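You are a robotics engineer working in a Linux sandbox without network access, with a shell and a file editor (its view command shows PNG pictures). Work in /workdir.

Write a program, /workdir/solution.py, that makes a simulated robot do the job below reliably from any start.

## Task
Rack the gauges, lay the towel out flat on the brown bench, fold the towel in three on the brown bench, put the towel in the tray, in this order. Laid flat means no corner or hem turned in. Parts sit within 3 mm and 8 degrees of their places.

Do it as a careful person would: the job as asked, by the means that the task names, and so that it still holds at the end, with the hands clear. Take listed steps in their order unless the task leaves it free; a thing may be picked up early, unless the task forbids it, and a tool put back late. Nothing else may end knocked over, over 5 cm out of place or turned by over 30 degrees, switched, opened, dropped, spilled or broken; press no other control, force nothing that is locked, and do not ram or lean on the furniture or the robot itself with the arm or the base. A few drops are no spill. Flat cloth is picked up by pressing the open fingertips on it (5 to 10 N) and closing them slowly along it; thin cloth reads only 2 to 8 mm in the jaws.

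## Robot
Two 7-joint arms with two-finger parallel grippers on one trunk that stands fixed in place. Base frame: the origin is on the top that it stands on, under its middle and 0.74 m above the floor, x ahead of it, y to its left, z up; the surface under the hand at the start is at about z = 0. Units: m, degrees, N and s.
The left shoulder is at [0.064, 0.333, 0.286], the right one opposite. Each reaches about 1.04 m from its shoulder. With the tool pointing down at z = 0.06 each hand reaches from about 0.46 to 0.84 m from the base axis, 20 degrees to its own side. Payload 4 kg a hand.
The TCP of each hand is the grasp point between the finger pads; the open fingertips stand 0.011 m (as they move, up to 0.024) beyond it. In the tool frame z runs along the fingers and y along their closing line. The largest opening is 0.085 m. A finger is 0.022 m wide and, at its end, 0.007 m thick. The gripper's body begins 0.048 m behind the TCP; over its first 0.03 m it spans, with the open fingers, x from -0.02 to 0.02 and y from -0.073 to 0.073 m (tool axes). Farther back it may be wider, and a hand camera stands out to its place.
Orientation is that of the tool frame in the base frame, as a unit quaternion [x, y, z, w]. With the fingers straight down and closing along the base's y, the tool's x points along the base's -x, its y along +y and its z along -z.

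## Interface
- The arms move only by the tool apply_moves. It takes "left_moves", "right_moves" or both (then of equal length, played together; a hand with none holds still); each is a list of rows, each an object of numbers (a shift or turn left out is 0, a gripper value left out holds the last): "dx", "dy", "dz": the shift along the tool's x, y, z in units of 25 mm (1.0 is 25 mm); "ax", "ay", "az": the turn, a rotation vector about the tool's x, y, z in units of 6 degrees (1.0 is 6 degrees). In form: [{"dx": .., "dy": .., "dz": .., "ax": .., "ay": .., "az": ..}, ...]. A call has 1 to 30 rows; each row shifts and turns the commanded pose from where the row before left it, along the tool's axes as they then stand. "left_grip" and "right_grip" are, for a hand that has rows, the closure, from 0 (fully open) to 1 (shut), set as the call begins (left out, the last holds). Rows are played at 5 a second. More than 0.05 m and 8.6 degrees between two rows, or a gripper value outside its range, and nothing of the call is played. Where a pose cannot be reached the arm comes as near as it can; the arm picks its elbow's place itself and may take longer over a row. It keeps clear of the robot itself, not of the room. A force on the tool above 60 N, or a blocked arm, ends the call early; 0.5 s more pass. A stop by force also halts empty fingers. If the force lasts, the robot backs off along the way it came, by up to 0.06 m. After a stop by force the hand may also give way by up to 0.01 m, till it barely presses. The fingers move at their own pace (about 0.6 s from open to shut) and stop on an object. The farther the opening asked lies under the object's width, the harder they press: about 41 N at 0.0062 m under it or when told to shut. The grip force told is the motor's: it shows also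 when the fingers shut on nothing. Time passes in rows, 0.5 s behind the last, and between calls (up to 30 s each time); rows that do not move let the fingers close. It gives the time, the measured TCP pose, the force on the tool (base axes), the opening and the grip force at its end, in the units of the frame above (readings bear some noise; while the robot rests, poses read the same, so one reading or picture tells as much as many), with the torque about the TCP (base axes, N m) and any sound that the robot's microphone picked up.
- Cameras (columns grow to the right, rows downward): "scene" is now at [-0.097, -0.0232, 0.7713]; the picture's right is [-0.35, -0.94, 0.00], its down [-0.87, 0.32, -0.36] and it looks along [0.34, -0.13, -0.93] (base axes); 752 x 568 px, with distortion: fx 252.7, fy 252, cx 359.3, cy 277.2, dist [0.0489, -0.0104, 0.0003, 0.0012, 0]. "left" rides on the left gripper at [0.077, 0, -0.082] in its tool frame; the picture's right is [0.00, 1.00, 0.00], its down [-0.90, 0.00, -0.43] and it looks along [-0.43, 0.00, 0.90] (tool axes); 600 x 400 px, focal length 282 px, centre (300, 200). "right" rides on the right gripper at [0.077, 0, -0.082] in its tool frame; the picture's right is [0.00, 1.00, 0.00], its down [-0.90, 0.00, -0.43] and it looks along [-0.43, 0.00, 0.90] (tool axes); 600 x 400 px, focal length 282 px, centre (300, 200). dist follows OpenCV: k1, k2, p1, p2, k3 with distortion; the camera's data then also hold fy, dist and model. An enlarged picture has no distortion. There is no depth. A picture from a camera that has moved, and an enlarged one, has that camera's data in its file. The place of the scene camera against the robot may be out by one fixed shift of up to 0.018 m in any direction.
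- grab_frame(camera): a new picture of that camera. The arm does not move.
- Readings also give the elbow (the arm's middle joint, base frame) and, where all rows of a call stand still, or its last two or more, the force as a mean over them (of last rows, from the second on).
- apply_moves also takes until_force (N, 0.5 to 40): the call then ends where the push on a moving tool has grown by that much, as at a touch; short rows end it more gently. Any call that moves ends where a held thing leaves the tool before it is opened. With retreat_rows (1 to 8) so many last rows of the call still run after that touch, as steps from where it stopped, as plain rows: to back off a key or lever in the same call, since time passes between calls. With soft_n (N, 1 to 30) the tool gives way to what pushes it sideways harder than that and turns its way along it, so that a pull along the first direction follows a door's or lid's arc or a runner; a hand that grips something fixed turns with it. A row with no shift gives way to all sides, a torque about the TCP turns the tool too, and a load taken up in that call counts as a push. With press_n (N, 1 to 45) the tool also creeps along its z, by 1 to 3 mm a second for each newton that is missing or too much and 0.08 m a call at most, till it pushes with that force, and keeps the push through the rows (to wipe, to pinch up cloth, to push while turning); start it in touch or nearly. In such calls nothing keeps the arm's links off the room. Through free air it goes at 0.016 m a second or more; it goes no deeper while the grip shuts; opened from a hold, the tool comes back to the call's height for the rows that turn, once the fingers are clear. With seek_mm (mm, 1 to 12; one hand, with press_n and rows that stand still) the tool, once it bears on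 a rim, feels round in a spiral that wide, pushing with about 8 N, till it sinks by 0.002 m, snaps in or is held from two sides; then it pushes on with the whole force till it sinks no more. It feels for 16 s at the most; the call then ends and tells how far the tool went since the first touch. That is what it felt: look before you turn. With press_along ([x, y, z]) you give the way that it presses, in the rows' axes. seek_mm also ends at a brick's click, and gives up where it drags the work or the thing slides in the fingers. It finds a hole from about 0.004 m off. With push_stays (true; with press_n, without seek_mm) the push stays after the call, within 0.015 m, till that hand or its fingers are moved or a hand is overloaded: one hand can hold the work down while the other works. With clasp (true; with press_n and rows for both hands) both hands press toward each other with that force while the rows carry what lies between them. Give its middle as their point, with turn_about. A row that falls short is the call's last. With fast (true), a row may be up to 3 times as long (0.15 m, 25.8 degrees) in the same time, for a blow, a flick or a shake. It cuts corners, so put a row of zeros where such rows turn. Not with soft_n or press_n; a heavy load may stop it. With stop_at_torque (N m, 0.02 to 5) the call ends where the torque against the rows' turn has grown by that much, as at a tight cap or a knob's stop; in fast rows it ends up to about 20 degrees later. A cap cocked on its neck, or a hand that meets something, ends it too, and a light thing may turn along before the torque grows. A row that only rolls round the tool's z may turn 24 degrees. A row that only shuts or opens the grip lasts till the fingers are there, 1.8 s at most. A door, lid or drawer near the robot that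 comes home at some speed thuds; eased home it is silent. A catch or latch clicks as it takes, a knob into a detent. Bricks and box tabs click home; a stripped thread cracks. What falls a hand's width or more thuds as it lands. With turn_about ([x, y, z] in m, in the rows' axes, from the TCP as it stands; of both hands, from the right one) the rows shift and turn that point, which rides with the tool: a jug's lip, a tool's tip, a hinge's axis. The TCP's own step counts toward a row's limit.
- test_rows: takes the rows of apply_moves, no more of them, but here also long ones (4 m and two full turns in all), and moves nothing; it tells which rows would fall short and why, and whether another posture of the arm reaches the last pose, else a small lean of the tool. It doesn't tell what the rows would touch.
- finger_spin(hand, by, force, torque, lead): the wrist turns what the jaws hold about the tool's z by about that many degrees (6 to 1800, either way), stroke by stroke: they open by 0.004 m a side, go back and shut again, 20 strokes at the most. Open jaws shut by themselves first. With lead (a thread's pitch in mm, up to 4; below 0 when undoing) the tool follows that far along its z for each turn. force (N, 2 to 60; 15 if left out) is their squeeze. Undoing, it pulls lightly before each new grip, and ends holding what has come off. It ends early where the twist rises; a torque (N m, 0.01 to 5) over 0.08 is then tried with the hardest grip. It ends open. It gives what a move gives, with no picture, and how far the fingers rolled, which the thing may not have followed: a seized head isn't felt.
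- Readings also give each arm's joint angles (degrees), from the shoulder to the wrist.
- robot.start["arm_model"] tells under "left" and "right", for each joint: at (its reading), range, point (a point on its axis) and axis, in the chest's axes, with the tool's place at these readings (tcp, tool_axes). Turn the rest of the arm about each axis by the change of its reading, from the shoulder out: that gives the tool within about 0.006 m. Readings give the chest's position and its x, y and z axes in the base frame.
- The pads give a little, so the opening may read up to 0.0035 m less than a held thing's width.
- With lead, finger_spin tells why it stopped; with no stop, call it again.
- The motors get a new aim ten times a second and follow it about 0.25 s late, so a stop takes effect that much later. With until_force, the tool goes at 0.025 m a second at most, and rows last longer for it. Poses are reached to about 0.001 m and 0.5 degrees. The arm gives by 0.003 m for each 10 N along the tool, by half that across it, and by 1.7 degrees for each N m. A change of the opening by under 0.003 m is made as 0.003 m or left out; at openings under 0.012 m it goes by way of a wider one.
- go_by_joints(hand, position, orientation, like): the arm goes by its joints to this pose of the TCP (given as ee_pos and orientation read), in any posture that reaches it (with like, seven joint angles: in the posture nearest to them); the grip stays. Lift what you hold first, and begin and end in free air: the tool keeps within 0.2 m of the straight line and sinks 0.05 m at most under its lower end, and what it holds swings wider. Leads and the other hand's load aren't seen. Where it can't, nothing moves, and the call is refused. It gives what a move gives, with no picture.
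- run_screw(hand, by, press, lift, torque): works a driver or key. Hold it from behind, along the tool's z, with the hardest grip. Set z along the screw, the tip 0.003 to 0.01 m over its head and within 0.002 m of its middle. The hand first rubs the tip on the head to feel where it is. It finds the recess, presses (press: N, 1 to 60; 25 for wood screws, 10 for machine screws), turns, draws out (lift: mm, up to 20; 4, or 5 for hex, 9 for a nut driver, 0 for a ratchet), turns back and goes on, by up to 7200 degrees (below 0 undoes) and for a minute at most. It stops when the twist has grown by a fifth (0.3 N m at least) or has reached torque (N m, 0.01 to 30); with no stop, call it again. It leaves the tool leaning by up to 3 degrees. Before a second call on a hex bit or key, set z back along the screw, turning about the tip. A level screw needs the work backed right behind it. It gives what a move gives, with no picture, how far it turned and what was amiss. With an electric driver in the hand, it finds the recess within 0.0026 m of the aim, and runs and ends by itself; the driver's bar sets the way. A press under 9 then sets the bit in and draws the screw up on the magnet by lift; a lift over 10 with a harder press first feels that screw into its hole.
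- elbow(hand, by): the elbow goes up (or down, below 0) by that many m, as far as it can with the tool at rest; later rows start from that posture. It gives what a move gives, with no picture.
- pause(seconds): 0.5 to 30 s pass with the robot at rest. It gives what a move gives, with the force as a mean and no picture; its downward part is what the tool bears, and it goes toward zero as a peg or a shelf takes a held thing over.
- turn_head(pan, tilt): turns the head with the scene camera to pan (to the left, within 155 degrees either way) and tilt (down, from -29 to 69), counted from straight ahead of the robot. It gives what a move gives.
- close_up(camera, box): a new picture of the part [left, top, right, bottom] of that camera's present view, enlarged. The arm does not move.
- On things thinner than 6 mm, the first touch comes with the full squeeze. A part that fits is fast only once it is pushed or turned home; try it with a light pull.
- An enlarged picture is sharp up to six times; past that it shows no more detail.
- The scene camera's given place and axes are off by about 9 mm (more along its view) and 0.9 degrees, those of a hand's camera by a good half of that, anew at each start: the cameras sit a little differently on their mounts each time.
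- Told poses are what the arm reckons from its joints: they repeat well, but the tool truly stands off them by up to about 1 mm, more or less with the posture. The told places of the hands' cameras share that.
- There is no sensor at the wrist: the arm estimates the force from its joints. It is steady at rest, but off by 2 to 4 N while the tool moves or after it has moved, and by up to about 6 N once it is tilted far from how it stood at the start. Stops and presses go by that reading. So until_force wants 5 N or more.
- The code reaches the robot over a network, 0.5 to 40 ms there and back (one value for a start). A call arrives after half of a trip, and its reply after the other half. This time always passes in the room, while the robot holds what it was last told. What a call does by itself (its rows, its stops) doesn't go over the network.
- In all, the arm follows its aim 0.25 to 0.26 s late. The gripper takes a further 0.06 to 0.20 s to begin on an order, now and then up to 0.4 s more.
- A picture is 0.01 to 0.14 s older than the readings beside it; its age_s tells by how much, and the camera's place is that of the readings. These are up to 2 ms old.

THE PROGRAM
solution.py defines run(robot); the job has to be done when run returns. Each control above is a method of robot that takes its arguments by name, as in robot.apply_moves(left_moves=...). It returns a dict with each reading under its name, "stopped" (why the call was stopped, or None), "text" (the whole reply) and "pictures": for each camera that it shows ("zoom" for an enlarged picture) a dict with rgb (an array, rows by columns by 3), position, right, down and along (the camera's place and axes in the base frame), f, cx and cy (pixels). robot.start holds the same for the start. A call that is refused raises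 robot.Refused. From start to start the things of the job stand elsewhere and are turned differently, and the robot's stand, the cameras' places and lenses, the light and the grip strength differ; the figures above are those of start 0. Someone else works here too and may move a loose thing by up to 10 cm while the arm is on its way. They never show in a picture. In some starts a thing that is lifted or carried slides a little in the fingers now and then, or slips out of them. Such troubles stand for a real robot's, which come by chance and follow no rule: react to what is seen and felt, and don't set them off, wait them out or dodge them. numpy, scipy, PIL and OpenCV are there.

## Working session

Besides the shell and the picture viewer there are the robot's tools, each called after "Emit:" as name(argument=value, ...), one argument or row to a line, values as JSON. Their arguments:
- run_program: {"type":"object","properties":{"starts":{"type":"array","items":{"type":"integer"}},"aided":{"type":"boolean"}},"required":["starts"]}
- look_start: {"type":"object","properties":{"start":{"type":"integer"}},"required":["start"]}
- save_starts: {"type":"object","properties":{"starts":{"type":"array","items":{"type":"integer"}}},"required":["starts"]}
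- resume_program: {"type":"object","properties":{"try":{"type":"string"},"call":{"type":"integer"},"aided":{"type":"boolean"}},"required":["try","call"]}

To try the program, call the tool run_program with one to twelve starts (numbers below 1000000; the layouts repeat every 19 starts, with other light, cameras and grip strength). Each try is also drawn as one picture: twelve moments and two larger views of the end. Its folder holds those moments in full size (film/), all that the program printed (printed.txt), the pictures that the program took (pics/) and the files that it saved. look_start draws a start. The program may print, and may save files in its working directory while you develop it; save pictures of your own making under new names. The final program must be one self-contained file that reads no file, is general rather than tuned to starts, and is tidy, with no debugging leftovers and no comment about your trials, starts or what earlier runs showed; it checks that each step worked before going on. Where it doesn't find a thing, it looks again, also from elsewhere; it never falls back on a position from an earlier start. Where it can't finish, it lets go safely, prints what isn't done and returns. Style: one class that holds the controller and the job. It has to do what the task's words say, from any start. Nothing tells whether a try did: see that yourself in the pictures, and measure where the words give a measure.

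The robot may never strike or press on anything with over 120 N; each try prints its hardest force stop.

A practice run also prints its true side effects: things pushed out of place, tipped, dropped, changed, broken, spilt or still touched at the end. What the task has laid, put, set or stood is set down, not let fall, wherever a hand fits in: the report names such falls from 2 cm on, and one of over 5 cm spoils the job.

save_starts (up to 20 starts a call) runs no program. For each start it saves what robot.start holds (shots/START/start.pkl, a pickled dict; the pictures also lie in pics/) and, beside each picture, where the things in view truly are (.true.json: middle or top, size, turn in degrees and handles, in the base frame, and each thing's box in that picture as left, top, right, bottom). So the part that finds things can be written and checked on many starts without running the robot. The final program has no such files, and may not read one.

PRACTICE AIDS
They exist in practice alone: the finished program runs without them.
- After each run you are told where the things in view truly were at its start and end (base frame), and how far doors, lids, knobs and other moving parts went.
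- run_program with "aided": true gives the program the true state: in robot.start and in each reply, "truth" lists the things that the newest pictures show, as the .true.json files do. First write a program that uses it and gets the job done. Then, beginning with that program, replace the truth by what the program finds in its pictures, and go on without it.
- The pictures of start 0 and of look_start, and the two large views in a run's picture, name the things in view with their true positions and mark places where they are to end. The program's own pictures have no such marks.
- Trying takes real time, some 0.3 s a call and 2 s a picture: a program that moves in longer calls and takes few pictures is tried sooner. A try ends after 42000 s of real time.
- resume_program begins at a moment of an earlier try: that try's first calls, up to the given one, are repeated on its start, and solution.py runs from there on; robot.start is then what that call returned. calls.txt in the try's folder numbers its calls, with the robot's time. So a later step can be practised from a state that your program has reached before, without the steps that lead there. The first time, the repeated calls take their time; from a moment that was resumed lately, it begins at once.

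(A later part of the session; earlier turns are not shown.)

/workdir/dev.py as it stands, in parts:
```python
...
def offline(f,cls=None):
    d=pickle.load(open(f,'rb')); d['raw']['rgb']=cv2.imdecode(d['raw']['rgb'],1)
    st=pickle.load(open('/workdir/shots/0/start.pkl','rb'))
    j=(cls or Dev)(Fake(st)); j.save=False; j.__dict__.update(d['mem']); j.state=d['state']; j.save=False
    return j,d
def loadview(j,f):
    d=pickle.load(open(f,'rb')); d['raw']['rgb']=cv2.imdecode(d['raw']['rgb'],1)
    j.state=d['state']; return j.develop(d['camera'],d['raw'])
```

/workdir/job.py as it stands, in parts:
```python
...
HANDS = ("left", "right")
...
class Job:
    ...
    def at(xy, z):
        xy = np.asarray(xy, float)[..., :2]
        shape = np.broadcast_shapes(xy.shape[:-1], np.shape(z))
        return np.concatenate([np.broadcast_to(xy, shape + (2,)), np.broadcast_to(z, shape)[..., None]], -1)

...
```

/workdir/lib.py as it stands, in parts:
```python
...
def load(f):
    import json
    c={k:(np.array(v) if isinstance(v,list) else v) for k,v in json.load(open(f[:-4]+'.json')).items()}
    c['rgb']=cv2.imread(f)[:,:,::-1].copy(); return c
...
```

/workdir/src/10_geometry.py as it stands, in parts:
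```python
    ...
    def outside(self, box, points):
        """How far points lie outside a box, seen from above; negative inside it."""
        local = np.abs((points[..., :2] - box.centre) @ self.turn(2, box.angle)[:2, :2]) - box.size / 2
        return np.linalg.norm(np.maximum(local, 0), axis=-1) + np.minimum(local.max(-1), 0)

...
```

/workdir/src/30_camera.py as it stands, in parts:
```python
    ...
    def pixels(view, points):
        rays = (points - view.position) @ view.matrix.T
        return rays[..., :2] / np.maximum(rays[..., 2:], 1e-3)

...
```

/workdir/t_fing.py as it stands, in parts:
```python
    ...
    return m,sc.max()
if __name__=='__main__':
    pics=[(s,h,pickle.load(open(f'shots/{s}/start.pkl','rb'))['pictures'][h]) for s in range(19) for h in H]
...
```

```bash
cd /workdir && ls && wc -l src/* dev.py lib.py && cat src/00_head.py src/10_geometry.py
```

```text
__pycache__
build.sh
dev.py
job.py
lib.py
mont.py
pics
runs
shots
solution.py
src
start0
t_fing.py
v
   61 src/00_head.py
  127 src/10_geometry.py
  133 src/20_motion.py
  155 src/30_camera.py
    3 src/99_tail.py
   42 dev.py
  113 lib.py
  634 total
"""Rack the plug gauges, lay the towel flat, fold it in three and put it in the tray.

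Lengths are in metres and angles in radians, in the base frame unless a name says otherwise.
A pose is a pair (position, rotation matrix) of a hand's TCP.
"""
from itertools import combinations, product
from types import SimpleNamespace as Record

import cv2
import numpy as np
from scipy import ndimage
from scipy.spatial.transform import Rotation

HANDS = ("left", "right")
OTHER = {"left": "right", "right": "left"}
DEG = np.pi / 180
UP = np.array([0.0, 0.0, 1.0])

# The robot.
OPENING = 0.085
TIP = 0.024                 # the shut fingertips stand this far beyond the TCP
CAMERA_PLACE = np.array([0.077, 0.0, -0.0817])
CAMERA_AXES = np.array([[0.0, 1.0, 0.0], [-0.9028, 0.0, -0.4301], [-0.4301, 0.0, 0.9028]])
MOUNT_SPREAD = np.array([0.004, 0.004, 0.007, 0.006, 0.006, 0.006])
TRAVEL_HEIGHT = 0.15
# The edges of an open finger pad that its camera sees: two ends (tool axes, y from the pad's face), and a weight.
PAD_EDGES = (((-0.0108, 0.0, -0.022), (-0.0108, 0.0, 0.005), 14), ((-0.007, 0.0, 0.0111), (0.006, 0.0, 0.0111), 10),
             ((0.011, 0.001, 0.009), (0.011, 0.006, 0.009), 8), ((0.011, 0.0014, -0.024), (0.011, 0.0014, 0.007), 12),
             ((0.011, 0.0066, -0.024), (0.011, 0.0066, 0.007), 12), ((0.011, 0.002, -0.0265), (0.011, 0.006, -0.0265), 6))

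# The things.
GAUGES = {"red": 0.016, "green": 0.020, "blue": 0.024, "white": 0.028, "orange": 0.032, "black": 0.039}
GAUGE_HEIGHT, PLUG_HEIGHT, HANDLE_RADIUS = 0.06, 0.018, 0.006
RACK_SIZE, RACK_HEIGHT = np.array([0.29, 0.075]), 0.02
TRAY_SIZE, TRAY_HEIGHT = np.array([0.35, 0.22]), 0.035
TOWEL_SIZE = np.array([0.39, 0.28])

# The grid of the top views of the bench: its first cell, its shape and its cell size.
MAP = Record(origin=np.array([-0.3, -1.0]), shape=(600, 1000), cell=0.002)


class Job:
    """The controller of the two arms and the job that it does with them."""

    def __init__(self, robot):
        self.robot = robot
        self.state = dict(robot.start)
        self.random = np.random.default_rng(0)
        self.shoulder, self.aim, self.mount, self.balance = {}, {}, {}, {}
        for hand in HANDS:
            model = robot.start["arm_model"][hand]
            points = np.array(model["point"]) + self.state["chest position"]
            self.shoulder[hand] = np.r_[points[0, :2], points[1, 2]]
            self.upper_arm = np.linalg.norm(points[3] - points[1])
            self.forearm = np.linalg.norm(points[5] - points[3])
            self.hand_length = np.linalg.norm(np.subtract(model["tcp"], model["point"][5]))
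            self.aim[hand] = self.pose(hand)
        self.bench = self.rack = self.tray = None
        self.gauges = {}
        self.racked = set()

    # ------------------------------------------------------------------ geometry

    @staticmethod
    def unit(angle):
        return np.stack([np.cos(angle), np.sin(angle)], -1)

    @staticmethod
    def bearing(vector):
        return np.arctan2(vector[..., 1], vector[..., 0])

    @staticmethod
    def wrap(angle):
        return (angle + np.pi) % (2 * np.pi) - np.pi

    @staticmethod
    def at(xy, z):
        xy = np.asarray(xy, float)[..., :2]
        shape = np.broadcast_shapes(xy.shape[:-1], np.shape(z))
        return np.concatenate([np.broadcast_to(xy, shape + (2,)), np.broadcast_to(z, shape)[..., None]], -1)

    @staticmethod
    def turn(axis, angle):
        """Rotation matrices about the x (0), y (1) or z (2) axis."""
        i, j = (axis + 1) % 3, (axis + 2) % 3
        matrix = np.zeros(np.shape(angle) + (3, 3))
        matrix[..., axis, axis] = 1
        matrix[..., i, i] = matrix[..., j, j] = np.cos(angle)
        matrix[..., j, i] = np.sin(angle)
        matrix[..., i, j] = -np.sin(angle)
        return matrix

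    def attitude(self, heading, tilt=0.0):
        """Fingers down with the camera toward heading, then swung toward heading about the closing line."""
        return self.turn(2, heading) @ self.turn(1, -np.asarray(tilt)) @ np.diag([1.0, -1.0, -1.0])

    def corners(self, box):
        """The corners, anticlockwise, of a box given by its centre, angle and size."""
        signs = np.array([[1, -1], [1, 1], [-1, 1], [-1, -1]])
        return box.centre + (signs * box.size / 2) @ self.turn(2, box.angle)[:2, :2].T

    def outside(self, box, points):
        """How far points lie outside a box, seen from above; negative inside it."""
        local = np.abs((points[..., :2] - box.centre) @ self.turn(2, box.angle)[:2, :2]) - box.size / 2
        return np.linalg.norm(np.maximum(local, 0), axis=-1) + np.minimum(local.max(-1), 0)

    @staticmethod
    def box_around(points):
        centre, size, angle = cv2.minAreaRect(np.float32(points))
        if size[0] < size[1]:
            size, angle = size[::-1], angle + 90
        return Record(centre=np.array(centre), size=np.array(size), angle=angle * DEG)

    # ------------------------------------------------------------------ model of the arms

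    def posture(self, hand, position, rotation):
        """The elbow-up joint angles (swing, shoulder, elbow, forearm roll, wrist, tool roll) for poses."""
        wrist = position - self.hand_length * rotation[..., 2] - self.shoulder[hand]
        a, b = self.upper_arm, self.forearm
        elbow = np.arccos(np.clip(((wrist ** 2).sum(-1) - a * a - b * b) / (2 * a * b), -1, 1))
        lift = (np.arctan2(np.hypot(wrist[..., 0], wrist[..., 1]), wrist[..., 2])
                - np.arctan2(b * np.sin(elbow), a + b * np.cos(elbow)))
        swing = self.bearing(wrist)
        frame = self.turn(2, swing) @ self.turn(1, lift + elbow)
        rest = np.swapaxes(frame, -1, -2) @ rotation * [-1, -1, 1]
        roll = self.bearing(rest[..., 2])
        bend = np.arccos(np.clip(rest[..., 2, 2], -1, 1))
        spin = np.arctan2(rest[..., 2, 1], -rest[..., 2, 0])
        return np.stack([swing, lift, elbow, roll, bend, spin], -1)

    def placed(self, hand, joints):
        """The pose and the elbow's place for such joint angles."""
        swing, lift, elbow, roll, bend, spin = np.moveaxis(joints, -1, 0)
        upper = self.turn(2, swing) @ self.turn(1, lift)
        fore = upper @ self.turn(1, elbow)
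        rotation = fore @ self.turn(2, roll) @ self.turn(1, bend) @ self.turn(2, spin) * [-1, -1, 1]
        joint = self.shoulder[hand] + self.upper_arm * upper[..., 2]
        return joint + self.forearm * fore[..., 2] + self.hand_length * rotation[..., 2], rotation, joint

    def slack(self, hand, position, rotation):
        """The angle left to the nearest joint limit or singular posture; negative out of reach."""
        swing, lift, elbow, roll, bend, spin = np.moveaxis(self.posture(hand, position, rotation), -1, 0) / DEG
        return DEG * np.min([150 - np.abs(swing), 115 - lift, elbow - 14, 142 - elbow, 100 - np.abs(roll),
                             bend - 10, 113 - bend, 168 - np.abs(spin)], 0)

    def balls(self, hand, position, rotation, opening=0.05):
        """Balls (x, y, z, radius) that cover the moving arm, and those that cover its hand."""
        elbow = self.placed(hand, self.posture(hand, position, rotation))[2][..., None, :]
        wrist = (position - self.hand_length * rotation[..., 2])[..., None, :]
        share = np.linspace(0, 1, 7)[1:, None]
        arm = np.concatenate([self.shoulder[hand] + (elbow - self.shoulder[hand]) * share,
                              elbow + (wrist - elbow) * share], -2)
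        half = opening / 2
        local = [[0, 0, z, 0.048] for z in (-0.25, -0.19, -0.135, -0.095)] + [[-0.04, 0, -0.09, 0.025]]
        for side in (-1, 1):
            local += [[0, side * (half + 0.002), 0.012, 0.011], [0, side * (half + 0.004), -0.006, 0.013],
                      [0, side * (half + 0.009), -0.028, 0.017], [0, side * (half / 2 + 0.03), -0.055, 0.022],
                      [0.082, side * 0.025, -0.095, 0.026]]
        local = np.array(local)
        centres = position[..., None, :] + local[:, :3] @ np.swapaxes(rotation, -1, -2)
        return (np.concatenate([arm, np.full(arm.shape[:-1] + (1,), 0.052)], -1),
                np.concatenate([centres, np.broadcast_to(local[:, 3:], centres.shape[:-1] + (1,))], -1))

    def fixed_balls(self):
        """Balls that cover the trunk, the head's mast and the columns under the shoulders."""
        balls = [[0, 0, 0.02, 0.068], [0, 0, 0.07, 0.06], [0.05, 0, 0.11, 0.035]]
        balls += [[-0.09 * share, 0, 0.13 + 0.65 * share, 0.045] for share in np.linspace(0, 1, 12)]
        balls += [[*self.shoulder[hand][:2], z, 0.052] for hand in HANDS for z in (0.02, 0.07, 0.12, 0.17, 0.22)]
        return np.array(balls + [[*self.shoulder[hand], 0.065] for hand in HANDS])

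    @staticmethod
    def gap(first, second):
        apart = np.linalg.norm(first[..., :, None, :3] - second[..., None, :, :3], axis=-1)
        return (apart - first[..., :, None, 3] - second[..., None, :, 3]).min((-1, -2))

    def clearance(self, hand, position, rotation, opening=0.05, other=None):
        """The gap between an arm and the rest of the robot, with the other hand at other or where it is."""
        arm, tool = self.balls(hand, position, rotation, opening)
        rest = np.concatenate(self.balls(OTHER[hand], *(other or self.aim[OTHER[hand]])), -2)
        moving = np.concatenate([arm[..., 2:, :], tool], -2)
        return np.min([self.gap(moving, self.fixed_balls()), self.gap(moving, rest),
                       self.gap(tool, arm[..., :4, :])], 0)

    def overhang(self, hand, position, rotation):
        """How far an arm stands out beyond the bench, where a wall may be."""
        balls = np.concatenate(self.balls(hand, position, rotation), -2)
        return (self.outside(self.bench, balls) + balls[..., 3]).max(-1)
```

```bash
cd /workdir && cat src/20_motion.py src/30_camera.py src/99_tail.py dev.py solution.py build.sh
```

```text
    # ------------------------------------------------------------------ moving

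    def call(self, control, **arguments):
        reply = getattr(self.robot, control)(**arguments)
        self.state.update(reply)
        return reply

    def pose(self, hand):
        return np.array(self.state[hand + "_ee_pos"]), Rotation.from_quat(self.state[hand + "_orientation"]).as_matrix()

    def force(self, hand):
        return np.array(self.state[hand + "_contact_force"])

    def width(self, hand):
        return self.state[hand + "_width"]

    def rows(self, hand, path):
        rows, (position, rotation) = [], self.aim[hand]
        for next_position, next_rotation in path:
            shift = rotation.T @ (next_position - position) / 0.025
            turn = Rotation.from_matrix(rotation.T @ next_rotation).as_rotvec(degrees=True) / 6
            rows.append(dict(zip(("dx", "dy", "dz", "ax", "ay", "az"), map(float, (*shift, *turn)))))
            position, rotation = next_position, next_rotation
        return rows

    def resample(self, paths, step, angle):
        """Equally long paths from the present aims through the same poses, in rows of at most step and angle."""
        paths = {hand: [self.aim[hand], *path] for hand, path in paths.items()}
        places = {hand: np.array([pose[0] for pose in path]) for hand, path in paths.items()}
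        turns = {hand: Rotation.from_matrix([pose[1] for pose in path]) for hand, path in paths.items()}
        legs = {hand: (turns[hand][:-1].inv() * turns[hand][1:]).as_rotvec() for hand in paths}
        need = np.max([np.maximum(np.linalg.norm(np.diff(places[hand], axis=0), axis=1) / step,
                                  np.linalg.norm(legs[hand], axis=1) / angle) for hand in paths], 0)
        marks = np.r_[0, np.cumsum(need + 1e-6)]
        index = np.interp(np.linspace(0, marks[-1], int(np.ceil(marks[-1])) + 1)[1:], marks, np.arange(len(marks)))
        leg = np.minimum(index.astype(int), len(need) - 1)
        share = (index - leg)[:, None]
        return {hand: list(zip(places[hand][leg] * (1 - share) + places[hand][leg + 1] * share,
                               (turns[hand][leg] * Rotation.from_rotvec(legs[hand][leg] * share)).as_matrix()))
                for hand in paths}

    def follow(self, paths, step=0.047, opening=None, **options):
        """Move hands through lists of poses together. Tells whether they got to the end."""
        pace = 2 if options.get("fast") else 1
        paths = self.resample(paths, step * pace, 8.3 * DEG * pace)
        for first in range(0, len(next(iter(paths.values()))), 30):
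            part = {hand: path[first:first + 30] for hand, path in paths.items()}
            if not self.play(part, opening, **options):
                return False
        return True

    def play(self, paths, opening=None, **options):
        """One call of apply_moves, with one row for each pose; keeps track of the commanded poses."""
        for hand, path in paths.items():
            options[hand + "_moves"] = self.rows(hand, path)
            if opening is not None:
                options[hand + "_grip"] = float(np.clip(1 - opening / OPENING, 0, 1))
        reply = self.call("apply_moves", **options)
        done = not reply["stopped"] and "out of reach" not in reply["text"]
        for hand, path in paths.items():
            position, rotation = self.pose(hand)
            on_course = np.linalg.norm(position - path[-1][0]) < 0.012
            yielding = "press_n" in options or "soft_n" in options
            self.aim[hand] = path[-1] if done and on_course and not yielding else (position, rotation)
        return done

    def hold(self, hands, rows=1, opening=None, **options):
        return self.play({hand: [self.aim[hand]] * rows for hand in hands}, opening, **options)

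    def shift(self, hands, offset, **options):
        return self.follow({hand: [(self.aim[hand][0] + offset, self.aim[hand][1])] for hand in hands}, **options)

    def would_reach(self, hand, path):
        path = self.resample({hand: path}, 0.15, 30 * DEG)[hand][:30]
        return "fall short" not in self.robot.test_rows(**{hand + "_moves": self.rows(hand, path)})["text"]

    def arc(self, hand, start, end, count=16):
        """Poses between two poses along which the joints turn evenly, without a dip."""
        share = np.linspace(0, 1, count + 1)[1:]
        first, last = self.posture(hand, *start), self.posture(hand, *end)
        positions, rotations, _ = self.placed(hand, first + (last - first) * share[:, None])
        positions[:, 2] = np.maximum(positions[:, 2], start[0][2] + (end[0][2] - start[0][2]) * share)
        return [*zip(positions[:-1], rotations[:-1]), end]

    def rest_pose(self, hand):
        return self.at(self.shoulder[hand][:2] + [0.33, 0.0], 0.26), self.attitude(0.0, 10 * DEG)

    def route(self, hand, start, end, other=None):
        """The clearest of a few ways between two poses in free air, and its gap to the robot."""
        best = None
        for vias in ([], [self.outward(hand, start)], [self.outward(hand, end)],
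                     [self.outward(hand, start), self.outward(hand, end)]):
            stops = [start, *vias, end]
            path = [pose for a, b in zip(stops, stops[1:]) for pose in self.arc(hand, a, b, 48 // (len(stops) - 1))]
            positions, rotations = map(np.array, zip(*path))
            gaps = self.clearance(hand, positions, rotations, other=other)
            if best is None or gaps.min() > best[1] + 0.003:
                best = path, gaps.min()
            if best[1] > min(0.02, min(gaps[0], gaps[-1]) - 0.003):
                break
        return best

    def outward(self, hand, pose):
        """A roomy pose near the given one."""
        swing, *_, spin = self.posture(hand, *pose)
        swing = np.clip(swing, -40 * DEG, 40 * DEG)
        return self.at(self.shoulder[hand][:2] + 0.36 * self.unit(swing), 0.2), self.attitude(swing - spin)

    def travel(self, goals, opening=None, fast=True):
        """Take hands through free air to their goals, together where they keep clear of each other."""
        paths = {hand: self.route(hand, self.aim[hand], goal, goals.get(OTHER[hand]))[0]
                 for hand, goal in goals.items()}
        if len(goals) == 2:
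            left, right = (tuple(map(np.array, zip(*paths[hand]))) for hand in HANDS)
            gaps = self.clearance("left", *left, other=right)
            if gaps.min() < min(0.02, min(gaps[0], gaps[-1]) - 0.003):
                order = sorted(HANDS, key=lambda hand: -self.route(hand, self.aim[hand], goals[hand])[1])
                for hand in order:
                    self.travel({hand: goals[hand]}, opening, fast)
                return
        if not self.follow(paths, opening=opening, **({"fast": True} if fast else {})):
            for hand, goal in goals.items():
                self.jump(hand, goal)

    def jump(self, hand, goal):
        """Go by the joints to a pose in free air, into the elbow-up posture."""
        swing, lift, elbow, roll, bend, spin = self.posture(hand, *goal) / DEG
        side = 1 if hand == "left" else -1
        self.call("go_by_joints", hand=hand, position=goal[0].tolist(),
                  orientation=Rotation.from_matrix(goal[1]).as_quat().tolist(),
                  like=[float(angle) for angle in (-side * swing, lift, 0, elbow, side * roll, bend, side * spin)])
        self.aim[hand] = self.pose(hand)

    # ------------------------------------------------------------------ cameras

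    def picture(self, camera, box=None):
        """A new picture with its camera's data, corrected for the mount of a hand's camera."""
        if box is None:
            raw = self.call("grab_frame", camera=camera)["pictures"][camera]
        else:
            raw = self.call("close_up", camera=camera, box=[int(edge) for edge in box])["pictures"]["zoom"]
        return self.develop(camera, raw)

    def develop(self, camera, raw):
        rgb, axes = raw["rgb"], np.array([raw["right"], raw["down"], raw["along"]])
        lens = np.array([[raw["f"], 0, raw["cx"] - 0.5], [0, raw.get("fy", raw["f"]), raw["cy"] - 0.5], [0, 0, 1]])
        if "dist" in raw:
            rgb = cv2.undistort(rgb, lens, np.array(raw["dist"], float))
        mount = self.mount.get(camera, np.zeros(6))
        position = raw["position"] + mount[:3] @ axes
        matrix = lens @ Rotation.from_rotvec(mount[3:]).as_matrix().T @ axes
        view = Record(camera=camera, rgb=rgb, position=position, matrix=matrix, focal=raw["f"],
                      log=np.log(rgb.astype(np.float32) + 12))
        view.free = self.free_of_robot(view)
        return view

    @staticmethod
    def pixels(view, points):
        rays = (points - view.position) @ view.matrix.T
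        return rays[..., :2] / np.maximum(rays[..., 2:], 1e-3)

    @staticmethod
    def ground(view, pixels, z):
        rays = np.concatenate([pixels, np.ones_like(pixels[..., :1])], -1) @ np.linalg.inv(view.matrix).T
        return view.position + rays * (z - view.position[2]) / rays[..., 2:]

    def free_of_robot(self, view):
        """The pixels that the robot doesn't cover."""
        free = np.ones(view.rgb.shape[:2], np.uint8)
        balls = [self.fixed_balls()]
        for hand in HANDS:
            position, rotation = self.pose(hand)
            arm, tool = self.balls(hand, position, rotation, self.width(hand))
            balls.append(arm[:8])
            if hand != view.camera:
                balls += [arm[8:], tool]
                continue
            half, tip = self.width(hand) / 2, 0.013 + 0.013 * np.sqrt(max(0, 1 - (self.width(hand) / OPENING) ** 2))
            for side, (outer, front) in product((-1, 1), ((0.010, tip), (0.018, tip - 0.02), (0.05, tip - 0.045))):
                block = np.array(list(product((-0.012, 0.015), side * (half + np.array([-0.001, outer])),
                                              (front, -0.05))))
                cv2.fillConvexPoly(free, cv2.convexHull(np.int32(self.pixels(view, position + block @ rotation.T))), 0)
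        for ball in np.concatenate(balls):
            if (ball[:3] - view.position) @ view.matrix[2] > 1.5 * ball[3]:
                shell = ball[:3] + 1.08 * ball[3] * self.shell()
                cv2.fillConvexPoly(free, cv2.convexHull(np.int32(self.pixels(view, shell).clip(-3e4, 3e4))), 0)
        return free

    def shell(self):
        """Points spread evenly over a unit sphere."""
        z = np.linspace(-1, 1, 60)
        return self.at(np.sqrt(1 - z * z)[:, None] * self.unit(2.4 * np.arange(60)), z)

    def close_look(self, hand, points, margin=1.3):
        """An enlarged picture of the part of the hand's view that shows these points."""
        position, rotation = self.pose(hand)
        raw = self.robot.start["pictures"].get(hand) or {"f": 281.5}
        local = ((np.reshape(points, (-1, 3)) - position) @ rotation - CAMERA_PLACE) @ CAMERA_AXES.T
        local -= self.mount[hand][:3]
        pixels = local[:, :2] / np.maximum(local[:, 2:], 0.02) * raw["f"] + [300, 200]
        half = np.clip((np.ptp(pixels, axis=0) / [600, 400]).max() * margin, 0.2, 1) * np.array([300, 200])
        centre = np.clip((pixels.min(0) + pixels.max(0)) / 2, half, [600, 400] - half)
        return self.picture(hand, None if half[0] > 270 else [*(centre - half), *(centre + half)])

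    def top_view(self, view, image, z, grid=MAP):
        """An image of a view, redrawn on the level plane at z; rows run along x and columns along y."""
        plane = np.array([[0, grid.cell, grid.origin[0]], [grid.cell, 0, grid.origin[1]], [0, 0, z]])
        plane[:, 2] -= view.position
        warp = view.matrix @ plane
        top = cv2.warpPerspective(image, warp, grid.shape[::-1], flags=cv2.INTER_LINEAR | cv2.WARP_INVERSE_MAP)
        depth = warp[2, 0] * np.arange(grid.shape[1]) + warp[2, 1] * np.arange(grid.shape[0])[:, None] + warp[2, 2]
        top[depth < 0.05] = 0
        return top

    @staticmethod
    def cells(mask, grid=MAP):
        return grid.origin + np.argwhere(mask) * grid.cell

    @staticmethod
    def strokes(line, count):
        """A straight line between two points, as count short strokes."""
        points = np.linspace(*np.array(line, float), count + 1)
        return np.stack([points[:-1], points[1:]], -2)

    @staticmethod
    def contrast(image, strokes, reach, free=None):
        """How strong an edge the image has along strokes, given in pixels, for each row of them."""
        middle, along = strokes.mean(-2), strokes[..., 1, :] - strokes[..., 0, :]
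        normal = along[..., ::-1] * [1, -1] / (np.linalg.norm(along, axis=-1, keepdims=True) + 1e-9)
        first, second = (cv2.remap(image, np.float32(middle + side * reach * normal), None, cv2.INTER_LINEAR,
                                   borderMode=cv2.BORDER_REPLICATE) for side in (1, -1))
        strength = np.sqrt(np.linalg.norm(first - second, axis=-1) + 0.02)
        if free is not None:
            strength = np.where(cv2.remap(free, np.float32(middle), None, cv2.INTER_NEAREST) > 0, strength, 0.35)
        return strength.mean(-1)

    def search(self, score, start, spread, reaches, count=300):
        """The parameters that score best, by a random search that narrows as the edges are taken sharper."""
        mean, spread = np.array(start, float), np.array(spread, float)
        cover = np.diag(spread ** 2)
        for index, reach in enumerate(reaches):
            trials = self.random.multivariate_normal(mean, cover, count * (1 if index else 5))
            scores = score(trials, reach) - 0.0004 * (((trials - start) / spread) ** 2).sum(1)
            best = trials[np.argsort(-scores)[:count // 15]]
            mean, cover = best.mean(0), 1.6 * np.cov(best.T) + 2e-5 * np.diag(spread ** 2)
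        return mean, scores.max()

    def fit_outline(self, views, outline, start, spread, coarse):
        """Fit an outline, a function from parameters and a view to strokes in space, to the views' edges."""
        def score(trials, reach):
            return np.mean([self.contrast(cv2.GaussianBlur(view.log, (0, 0), 0.6 * reach),
                                          self.pixels(view, outline(trials, view)), reach, view.free)
                            for view in views], 0)

        return self.search(score, start, spread, [*np.geomspace(coarse, 1.2, 5), 1.2, 1.2, 1.2])

    def calibrate(self, hand):
        """Find how a hand's camera truly sits on its mount from where it sees the open finger pads."""
        view = self.picture(hand)
        edges = []
        for side in (-1, 1):
            def point(x, y, z):
                return [x, side * (self.width(hand) / 2 + y), z]
            edges += [self.strokes([point(*a), point(*b)], count) for a, b, count in PAD_EDGES]
        edges = (np.concatenate(edges) - CAMERA_PLACE) @ CAMERA_AXES.T

        def score(trials, reach):
            local = edges - trials[:, None, None, :3]
            local -= np.cross(trials[:, None, None, 3:], local)
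            return self.contrast(cv2.GaussianBlur(view.log, (0, 0), 0.6 * reach),
                                 local[..., :2] / local[..., 2:] * view.focal + [299.5, 199.5], reach)

        self.mount[hand], _ = self.search(score, np.zeros(6), MOUNT_SPREAD, (5, 4, 3, 2, 2, 1.3, 1.3, 1, 1, 1, 1, 1), 450)

    def viewpoint(self, hand, target, height, swing=None):
        """A pose from which the hand's camera, about so high up, has the target well clear of the fingers."""
        offset = target[:2] - self.shoulder[hand][:2]
        swing = self.bearing(offset) if swing is None else swing
        distance = np.linalg.norm(offset)
        radii = np.arange(0.25, 0.75, 0.02)
        tilts = np.arctan2(distance - radii, height) + 14 * DEG
        rotations = self.attitude(np.full(len(radii), swing), tilts)
        positions = self.at(self.shoulder[hand][:2] + radii[:, None] * self.unit(swing), height) - rotations @ CAMERA_PLACE
        cost = (np.abs(radii - distance) + 5 * np.maximum(0, 4 * DEG - self.slack(hand, positions, rotations))
                + 20 * np.maximum(0, 0.02 - self.clearance(hand, positions, rotations, OPENING))
                + 2 * np.maximum(0, self.overhang(hand, positions, rotations) - 0.02))
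        return positions[cost.argmin()], rotations[cost.argmin()]


def run(robot):
    Job(robot).run()
import sys,os,time,pickle,copy
sys.path.insert(0,'/workdir')
from job import *
import job
np.set_printoptions(precision=4,suppress=True,linewidth=200)
class Dev(Job):
    verbose=False
    def __init__(s,robot):
        s.T0=time.time(); s.k=0; s.ncall=0
        super().__init__(robot)
    def log(s,*a): print('[%.0fs w%.0f]'%(s.state['time_s'],time.time()-s.T0),*a,flush=True)
    def call(s,control,**k):
        r=super().call(control,**k)
        if control=='apply_moves':
            txt=[l for l in r['text'].split('\n') if 'reach' in l or 'sound' in l or 'heard' in l]
            if txt or (r['stopped'] and 'as was asked' not in r['stopped']): s.log('!!',r['stopped'],txt)
        return r
    def develop(s,camera,raw):
        v=super().develop(camera,raw)
        s.k+=1
        if s.save:
            st={k:x for k,x in s.state.items() if k!='pictures'}
            r=dict(raw); r['rgb']=cv2.imencode('.png',raw['rgb'])[1]
            pickle.dump(dict(camera=camera,raw=r,state=st,who=sys._getframe(2).f_code.co_name+'/'+sys._getframe(3).f_code.co_name,
                mem=s.memory()),open('v%03d.pkl'%s.k,'wb'))
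        return v
    save=True
    def memory(s): return {k:x for k,x in s.__dict__.items() if k not in('robot','state','random','T0','k')}
    def thing(s,name):
        for t in s.state.get('truth') or []:
            if t['name'].startswith(name): return t
class Fake:
    Refused=KeyError
    def __init__(s,start): s.start=start
def offline(f,cls=None):
    d=pickle.load(open(f,'rb')); d['raw']['rgb']=cv2.imdecode(d['raw']['rgb'],1)
    st=pickle.load(open('/workdir/shots/0/start.pkl','rb'))
    j=(cls or Dev)(Fake(st)); j.save=False; j.__dict__.update(d['mem']); j.state=d['state']; j.save=False
    return j,d
def loadview(j,f):
    d=pickle.load(open(f,'rb')); d['raw']['rgb']=cv2.imdecode(d['raw']['rgb'],1)
    j.state=d['state']; return j.develop(d['camera'],d['raw'])
import sys; sys.path.insert(0,'/workdir')
from dev import *
def run(robot):
    j=Dev(robot)
    b=j.thing('brown bench'); j.bench=Record(centre=np.array(b['top'][:2]),size=np.array(b['size']),angle=b['yaw']*DEG)
    for h in HANDS: j.jump(h,j.rest_pose(h)); j.log(h,j.state[h+'_joint angles'],j.posture(h,*j.pose(h))/DEG)
    j.call('turn_head',pan=0,tilt=69); j.picture('scene')
    for h in HANDS: j.calibrate(h); j.log(h,j.mount[h])
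    for sw in (0,-45,45):
        goals={}
        for h in HANDS:
            g=j.viewpoint(h,j.shoulder[h][:2]+0.32*j.unit(sw*DEG),0.42)
            if j.outside(j.bench,g[0])<-0.1 or sw==0: goals[h]=g
            else: goals[h]=j.rest_pose(h)
        j.travel(goals); j.log(sw,[(j.pose(h)[0],np.abs(j.pose(h)[0]-goals[h][0]).max().round(4),j.state[h+'_joint angles']) for h in HANDS])
        for h in HANDS: j.picture(h)
    j.travel({h:j.rest_pose(h) for h in HANDS})
    T=[t for t in j.state['truth'] if 'gauge' in t['name']]
    for t,hd in zip(T[::2],(0,90,-90)):
        c=np.array(t['centre'])
        ok=[h for h in HANDS if 0.3<np.linalg.norm(c[:2]-j.shoulder[h][:2])<0.6 and c[0]>0.2]
        if not ok: continue
        h=min(ok,key=lambda h:np.linalg.norm(c[:2]-j.shoulder[h][:2]))
        if h!=j.__dict__.get('last',h): j.travel({j.last:j.rest_pose(j.last)})
        j.last=h
        j.travel({h:(j.at(c,0.11),j.attitude(hd*DEG+j.bearing(c[:2]-j.shoulder[h][:2])))})
        j.close_look(h,[j.at(c,0)-[.02,.02,0],j.at(c,0.06)+[.02,.02,0]]); j.log(t['name'],h,j.pose(h)[0]-j.aim[h][0])
    j.log('done')
#!/bin/bash
cd /workdir; cat src/*.py > job.py; python3 -c "import job"
```

```bash
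cd /workdir && ls runs/ && ls runs/007_start0 && cat > t_view.py <<'E'
import sys; sys.path.insert(0,'/workdir')
from dev import *
import glob
def sheet(ims,cols,w,out):
    rows=[]
    ims=[cv2.resize(i,(w,int(w*2/3)),interpolation=cv2.INTER_AREA) for i in ims]
    while len(ims)%cols: ims.append(ims[0]*0)
    cv2.imwrite(out,np.vstack([np.hstack(ims[i:i+cols]) for i in range(0,len(ims),cols)])[...,::-1])
if __name__=='__main__':
    fs=sorted(glob.glob(sys.argv[1]+'/v*.pkl'))
    if len(sys.argv)>2:
        a,b=map(int,sys.argv[2].split('-')); fs=[f for f in fs if a<=int(f[-7:-4])<=b]
    cols=int(sys.argv[3]) if len(sys.argv)>3 else 3
    ims=[]
    for f in fs:
        d=pickle.load(open(f,'rb')); im=cv2.imdecode(d['raw']['rgb'],1)
        im=cv2.resize(im,(600,400),interpolation=cv2.INTER_AREA)
        cv2.putText(im,f[-7:-4]+' '+d['camera']+' '+d['who'],(5,22),0,0.7,(255,0,255),2); ims.append(im)
    sheet(ims,cols,1500//cols,'/workdir/v/sheet.png')
E
python3 t_view.py runs/007_start0 1-12 3
```

```text
002_start1
003_start1
004_start13
004_start14
004_start18
004_start4
005_start18
006_start18
007_start0
007_start1
007_start10
007_start12
007_start14
007_start16
007_start17
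007_start3
007_start4
007_start6
007_start8
007_start9
calls.txt
film
film.png
pics
printed.txt
solution.py
v001.pkl
v002.pkl
v003.pkl
v004.pkl
v005.pkl
v006.pkl
v007.pkl
v008.pkl
v009.pkl
v010.pkl
v011.pkl
```

View /workdir/v/sheet.png

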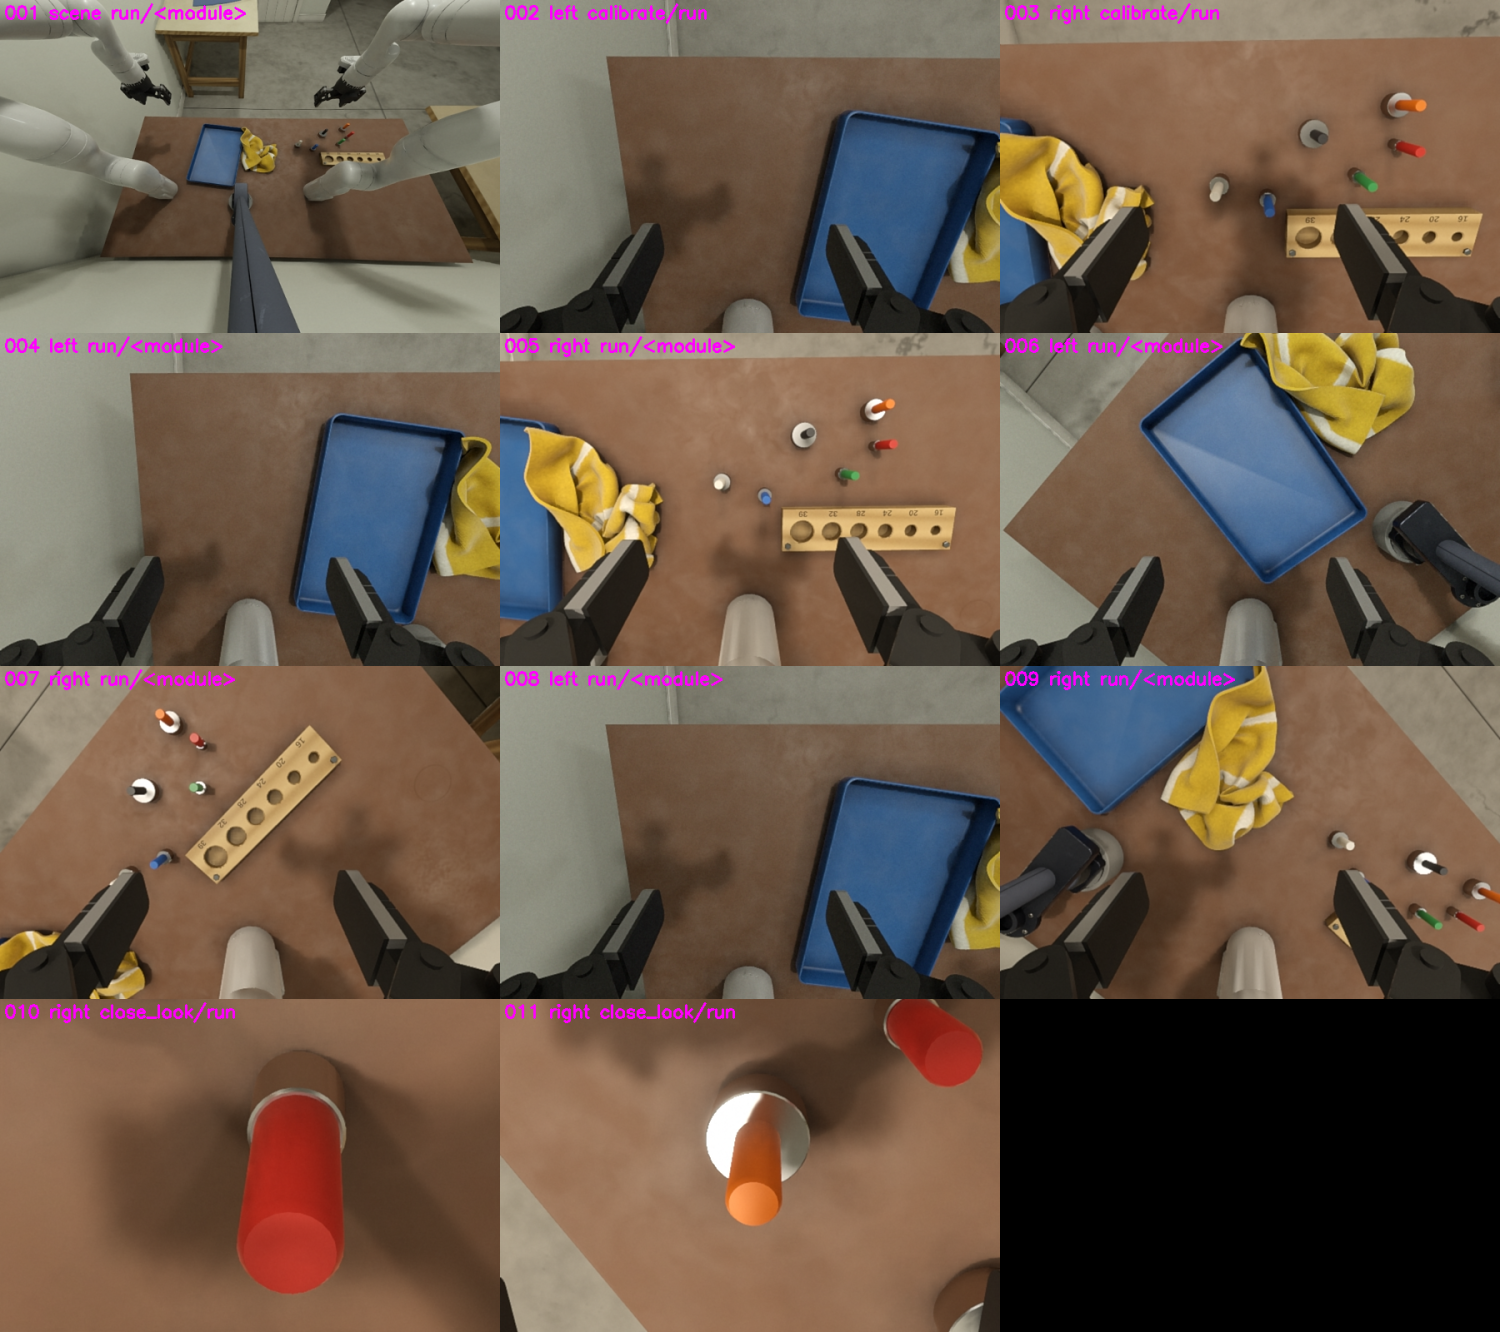

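```bash
cd /workdir && cat > t_col.py <<'E'
from dev import *
import glob
for s in (0,1,3,4,6,8,9,10,12,14,16,17):
    fs=sorted(glob.glob(f'runs/007_start{s}/v*.pkl'))
    j,d=offline(fs[-1])
    T={}
    for f in fs:
        for t in pickle.load(open(f,'rb'))['state']['truth']: T.setdefault(t['name'],t)
    if s==0:
        for t in T.values(): print({k:v for k,v in t.items() if k in('name','centre','size','yaw','top_z')})
    vs=[loadview(j,f) for f in fs[3:9]]
    for h in HANDS:
        ben=[];out={}
        for v in vs:
            if v.camera!=h: continue
            g=np.stack(np.meshgrid(np.arange(-.3,.8,.01),np.arange(-1,1,.01)),-1).reshape(-1,2)
            g=g[j.outside(j.bench,g)<-0.02]; p=j.pixels(v,j.at(g,0)).round().astype(int)
            ok=(p[:,0]>=0)&(p[:,0]<600)&(p[:,1]>=0)&(p[:,1]<400); p=p[ok]; p=p[v.free[p[:,1],p[:,0]]>0]
            b=np.median(v.rgb[p[:,1],p[:,0]],0); ben.append(b)
            for n,t in T.items():
                if 'gauge' in n:
                    q=j.pixels(v,j.at(t['centre'],np.array([0.045,0.06]))).round().astype(int)
                    if (q>=0).all() and (q<[600,400]).all() and v.free[q[:,1],q[:,0]].all(): out.setdefault(n.split()[0][:3],[]).append(v.rgb[q[:,1],q[:,0]])
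        if out and s in(0,3,6,10,16): print(s,h,np.int32(ben).tolist(),{k:np.int32(np.median(x,0)).tolist() for k,x in out.items()})
E
python3 t_col.py
```

```text
{'name': 'red plug gauge', 'centre': [0.379, -0.543, 0.03], 'size': [0.016, 0.016, 0.06], 'yaw': -62.0}
{'name': 'green plug gauge', 'centre': [0.334, -0.491, 0.03], 'size': [0.02, 0.02, 0.06], 'yaw': -141.0}
{'name': 'blue plug gauge', 'centre': [0.299, -0.358, 0.03], 'size': [0.024, 0.024, 0.06], 'yaw': 44.0}
{'name': 'white plug gauge', 'centre': [0.323, -0.287, 0.03], 'size': [0.028, 0.028, 0.06], 'yaw': -49.0}
{'name': 'orange plug gauge', 'centre': [0.435, -0.533, 0.03], 'size': [0.032, 0.032, 0.06], 'yaw': 52.0}
{'name': 'black plug gauge', 'centre': [0.397, -0.422, 0.03], 'size': [0.039, 0.039, 0.06], 'yaw': -169.0}
{'name': 'towel', 'centre': [0.264, -0.088, 0.023], 'top_z': 0.069}
{'name': 'brown bench', 'size': [1.38, 0.73], 'yaw': 90.0}
{'name': 'tray', 'size': [0.214, 0.344], 'yaw': 82.0}
{'name': 'blue tray', 'centre': [0.262, 0.112, 0.018], 'size': [0.22, 0.35, 0.035], 'yaw': 82.0}
0 right [[142, 106, 78], [129, 94, 69], [120, 94, 69]] {'red': [[124, 33, 21], [220, 103, 79]], 'gre': [[95, 135, 85], [122, 180, 116]], 'blu': [[88, 129, 187], [98, 126, 176]], 'whi': [[247, 236, 214], [248, 238, 217]], 'ora': [[131, 59, 25], [251, 158, 93]], 'bla': [[39, 31, 25], [105, 99, 90]]}
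3 left [[110, 89, 73], [117, 94, 74], [101, 91, 81]] {'gre': [[37, 87, 41], [103, 172, 121]], 'blu': [[56, 95, 153], [79, 118, 181]], 'whi': [[164, 162, 150], [224, 224, 217]], 'red': [[125, 32, 22], [190, 71, 64]]}
3 right [[121, 101, 84], [113, 94, 77], [125, 104, 87]] {'red': [[170, 47, 39], [190, 71, 63]], 'gre': [[48, 121, 64], [94, 175, 120]], 'blu': [[45, 92, 163], [64, 120, 198]], 'ora': [[191, 106, 30], [221, 144, 67]], 'bla': [[68, 73, 76], [89, 94, 97]], 'whi': [[194, 198, 188], [232, 240, 237]]}
6 right [[109, 88, 76], [105, 82, 69], [99, 86, 72]] {'red': [[102, 38, 32], [180, 97, 90]], 'gre': [[31, 66, 31], [97, 156, 112]], 'blu': [[73, 70, 104], [90, 124, 188]], 'whi': [[187, 186, 183], [209, 210, 208]], 'ora': [[113, 59, 33], [166, 110, 76]], 'bla': [[70, 70, 73], [105, 106, 108]]}
10 left [[136, 106, 81], [126, 99, 76], [135, 105, 80]] {'red': [[132, 36, 22], [216, 91, 80]]}
10 right [[121, 96, 74], [121, 95, 73], [116, 94, 69]] {'gre': [[82, 147, 94], [95, 137, 92]], 'blu': [[67, 116, 157], [84, 117, 175]], 'whi': [[230, 227, 218], [215, 203, 191]], 'ora': [[226, 134, 50], [183, 123, 80]], 'bla': [[84, 84, 83], [90, 86, 83]], 'red': [[138, 51, 45], [135, 57, 50]]}
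16 left [[103, 82, 69], [106, 85, 71], [103, 82, 69]] {'blu': [[23, 45, 83], [63, 93, 152]], 'whi': [[129, 127, 116], [195, 197, 194]], 'ora': [[115, 49, 9], [177, 104, 54]], 'red': [[162, 84, 81], [169, 84, 81]], 'gre': [[90, 134, 99], [101, 151, 116]], 'bla': [[24, 23, 21], [57, 58, 60]]}
16 right [[99, 81, 66], [106, 87, 71], [109, 87, 70]] {'red': [[113, 41, 33], [109, 59, 61]], 'gre': [[64, 100, 60], [74, 111, 72]], 'blu': [[49, 61, 97], [50, 68, 111]], 'whi': [[196, 197, 189], [239, 240, 234]], 'bla': [[119, 123, 126], [115, 114, 113]]}
```

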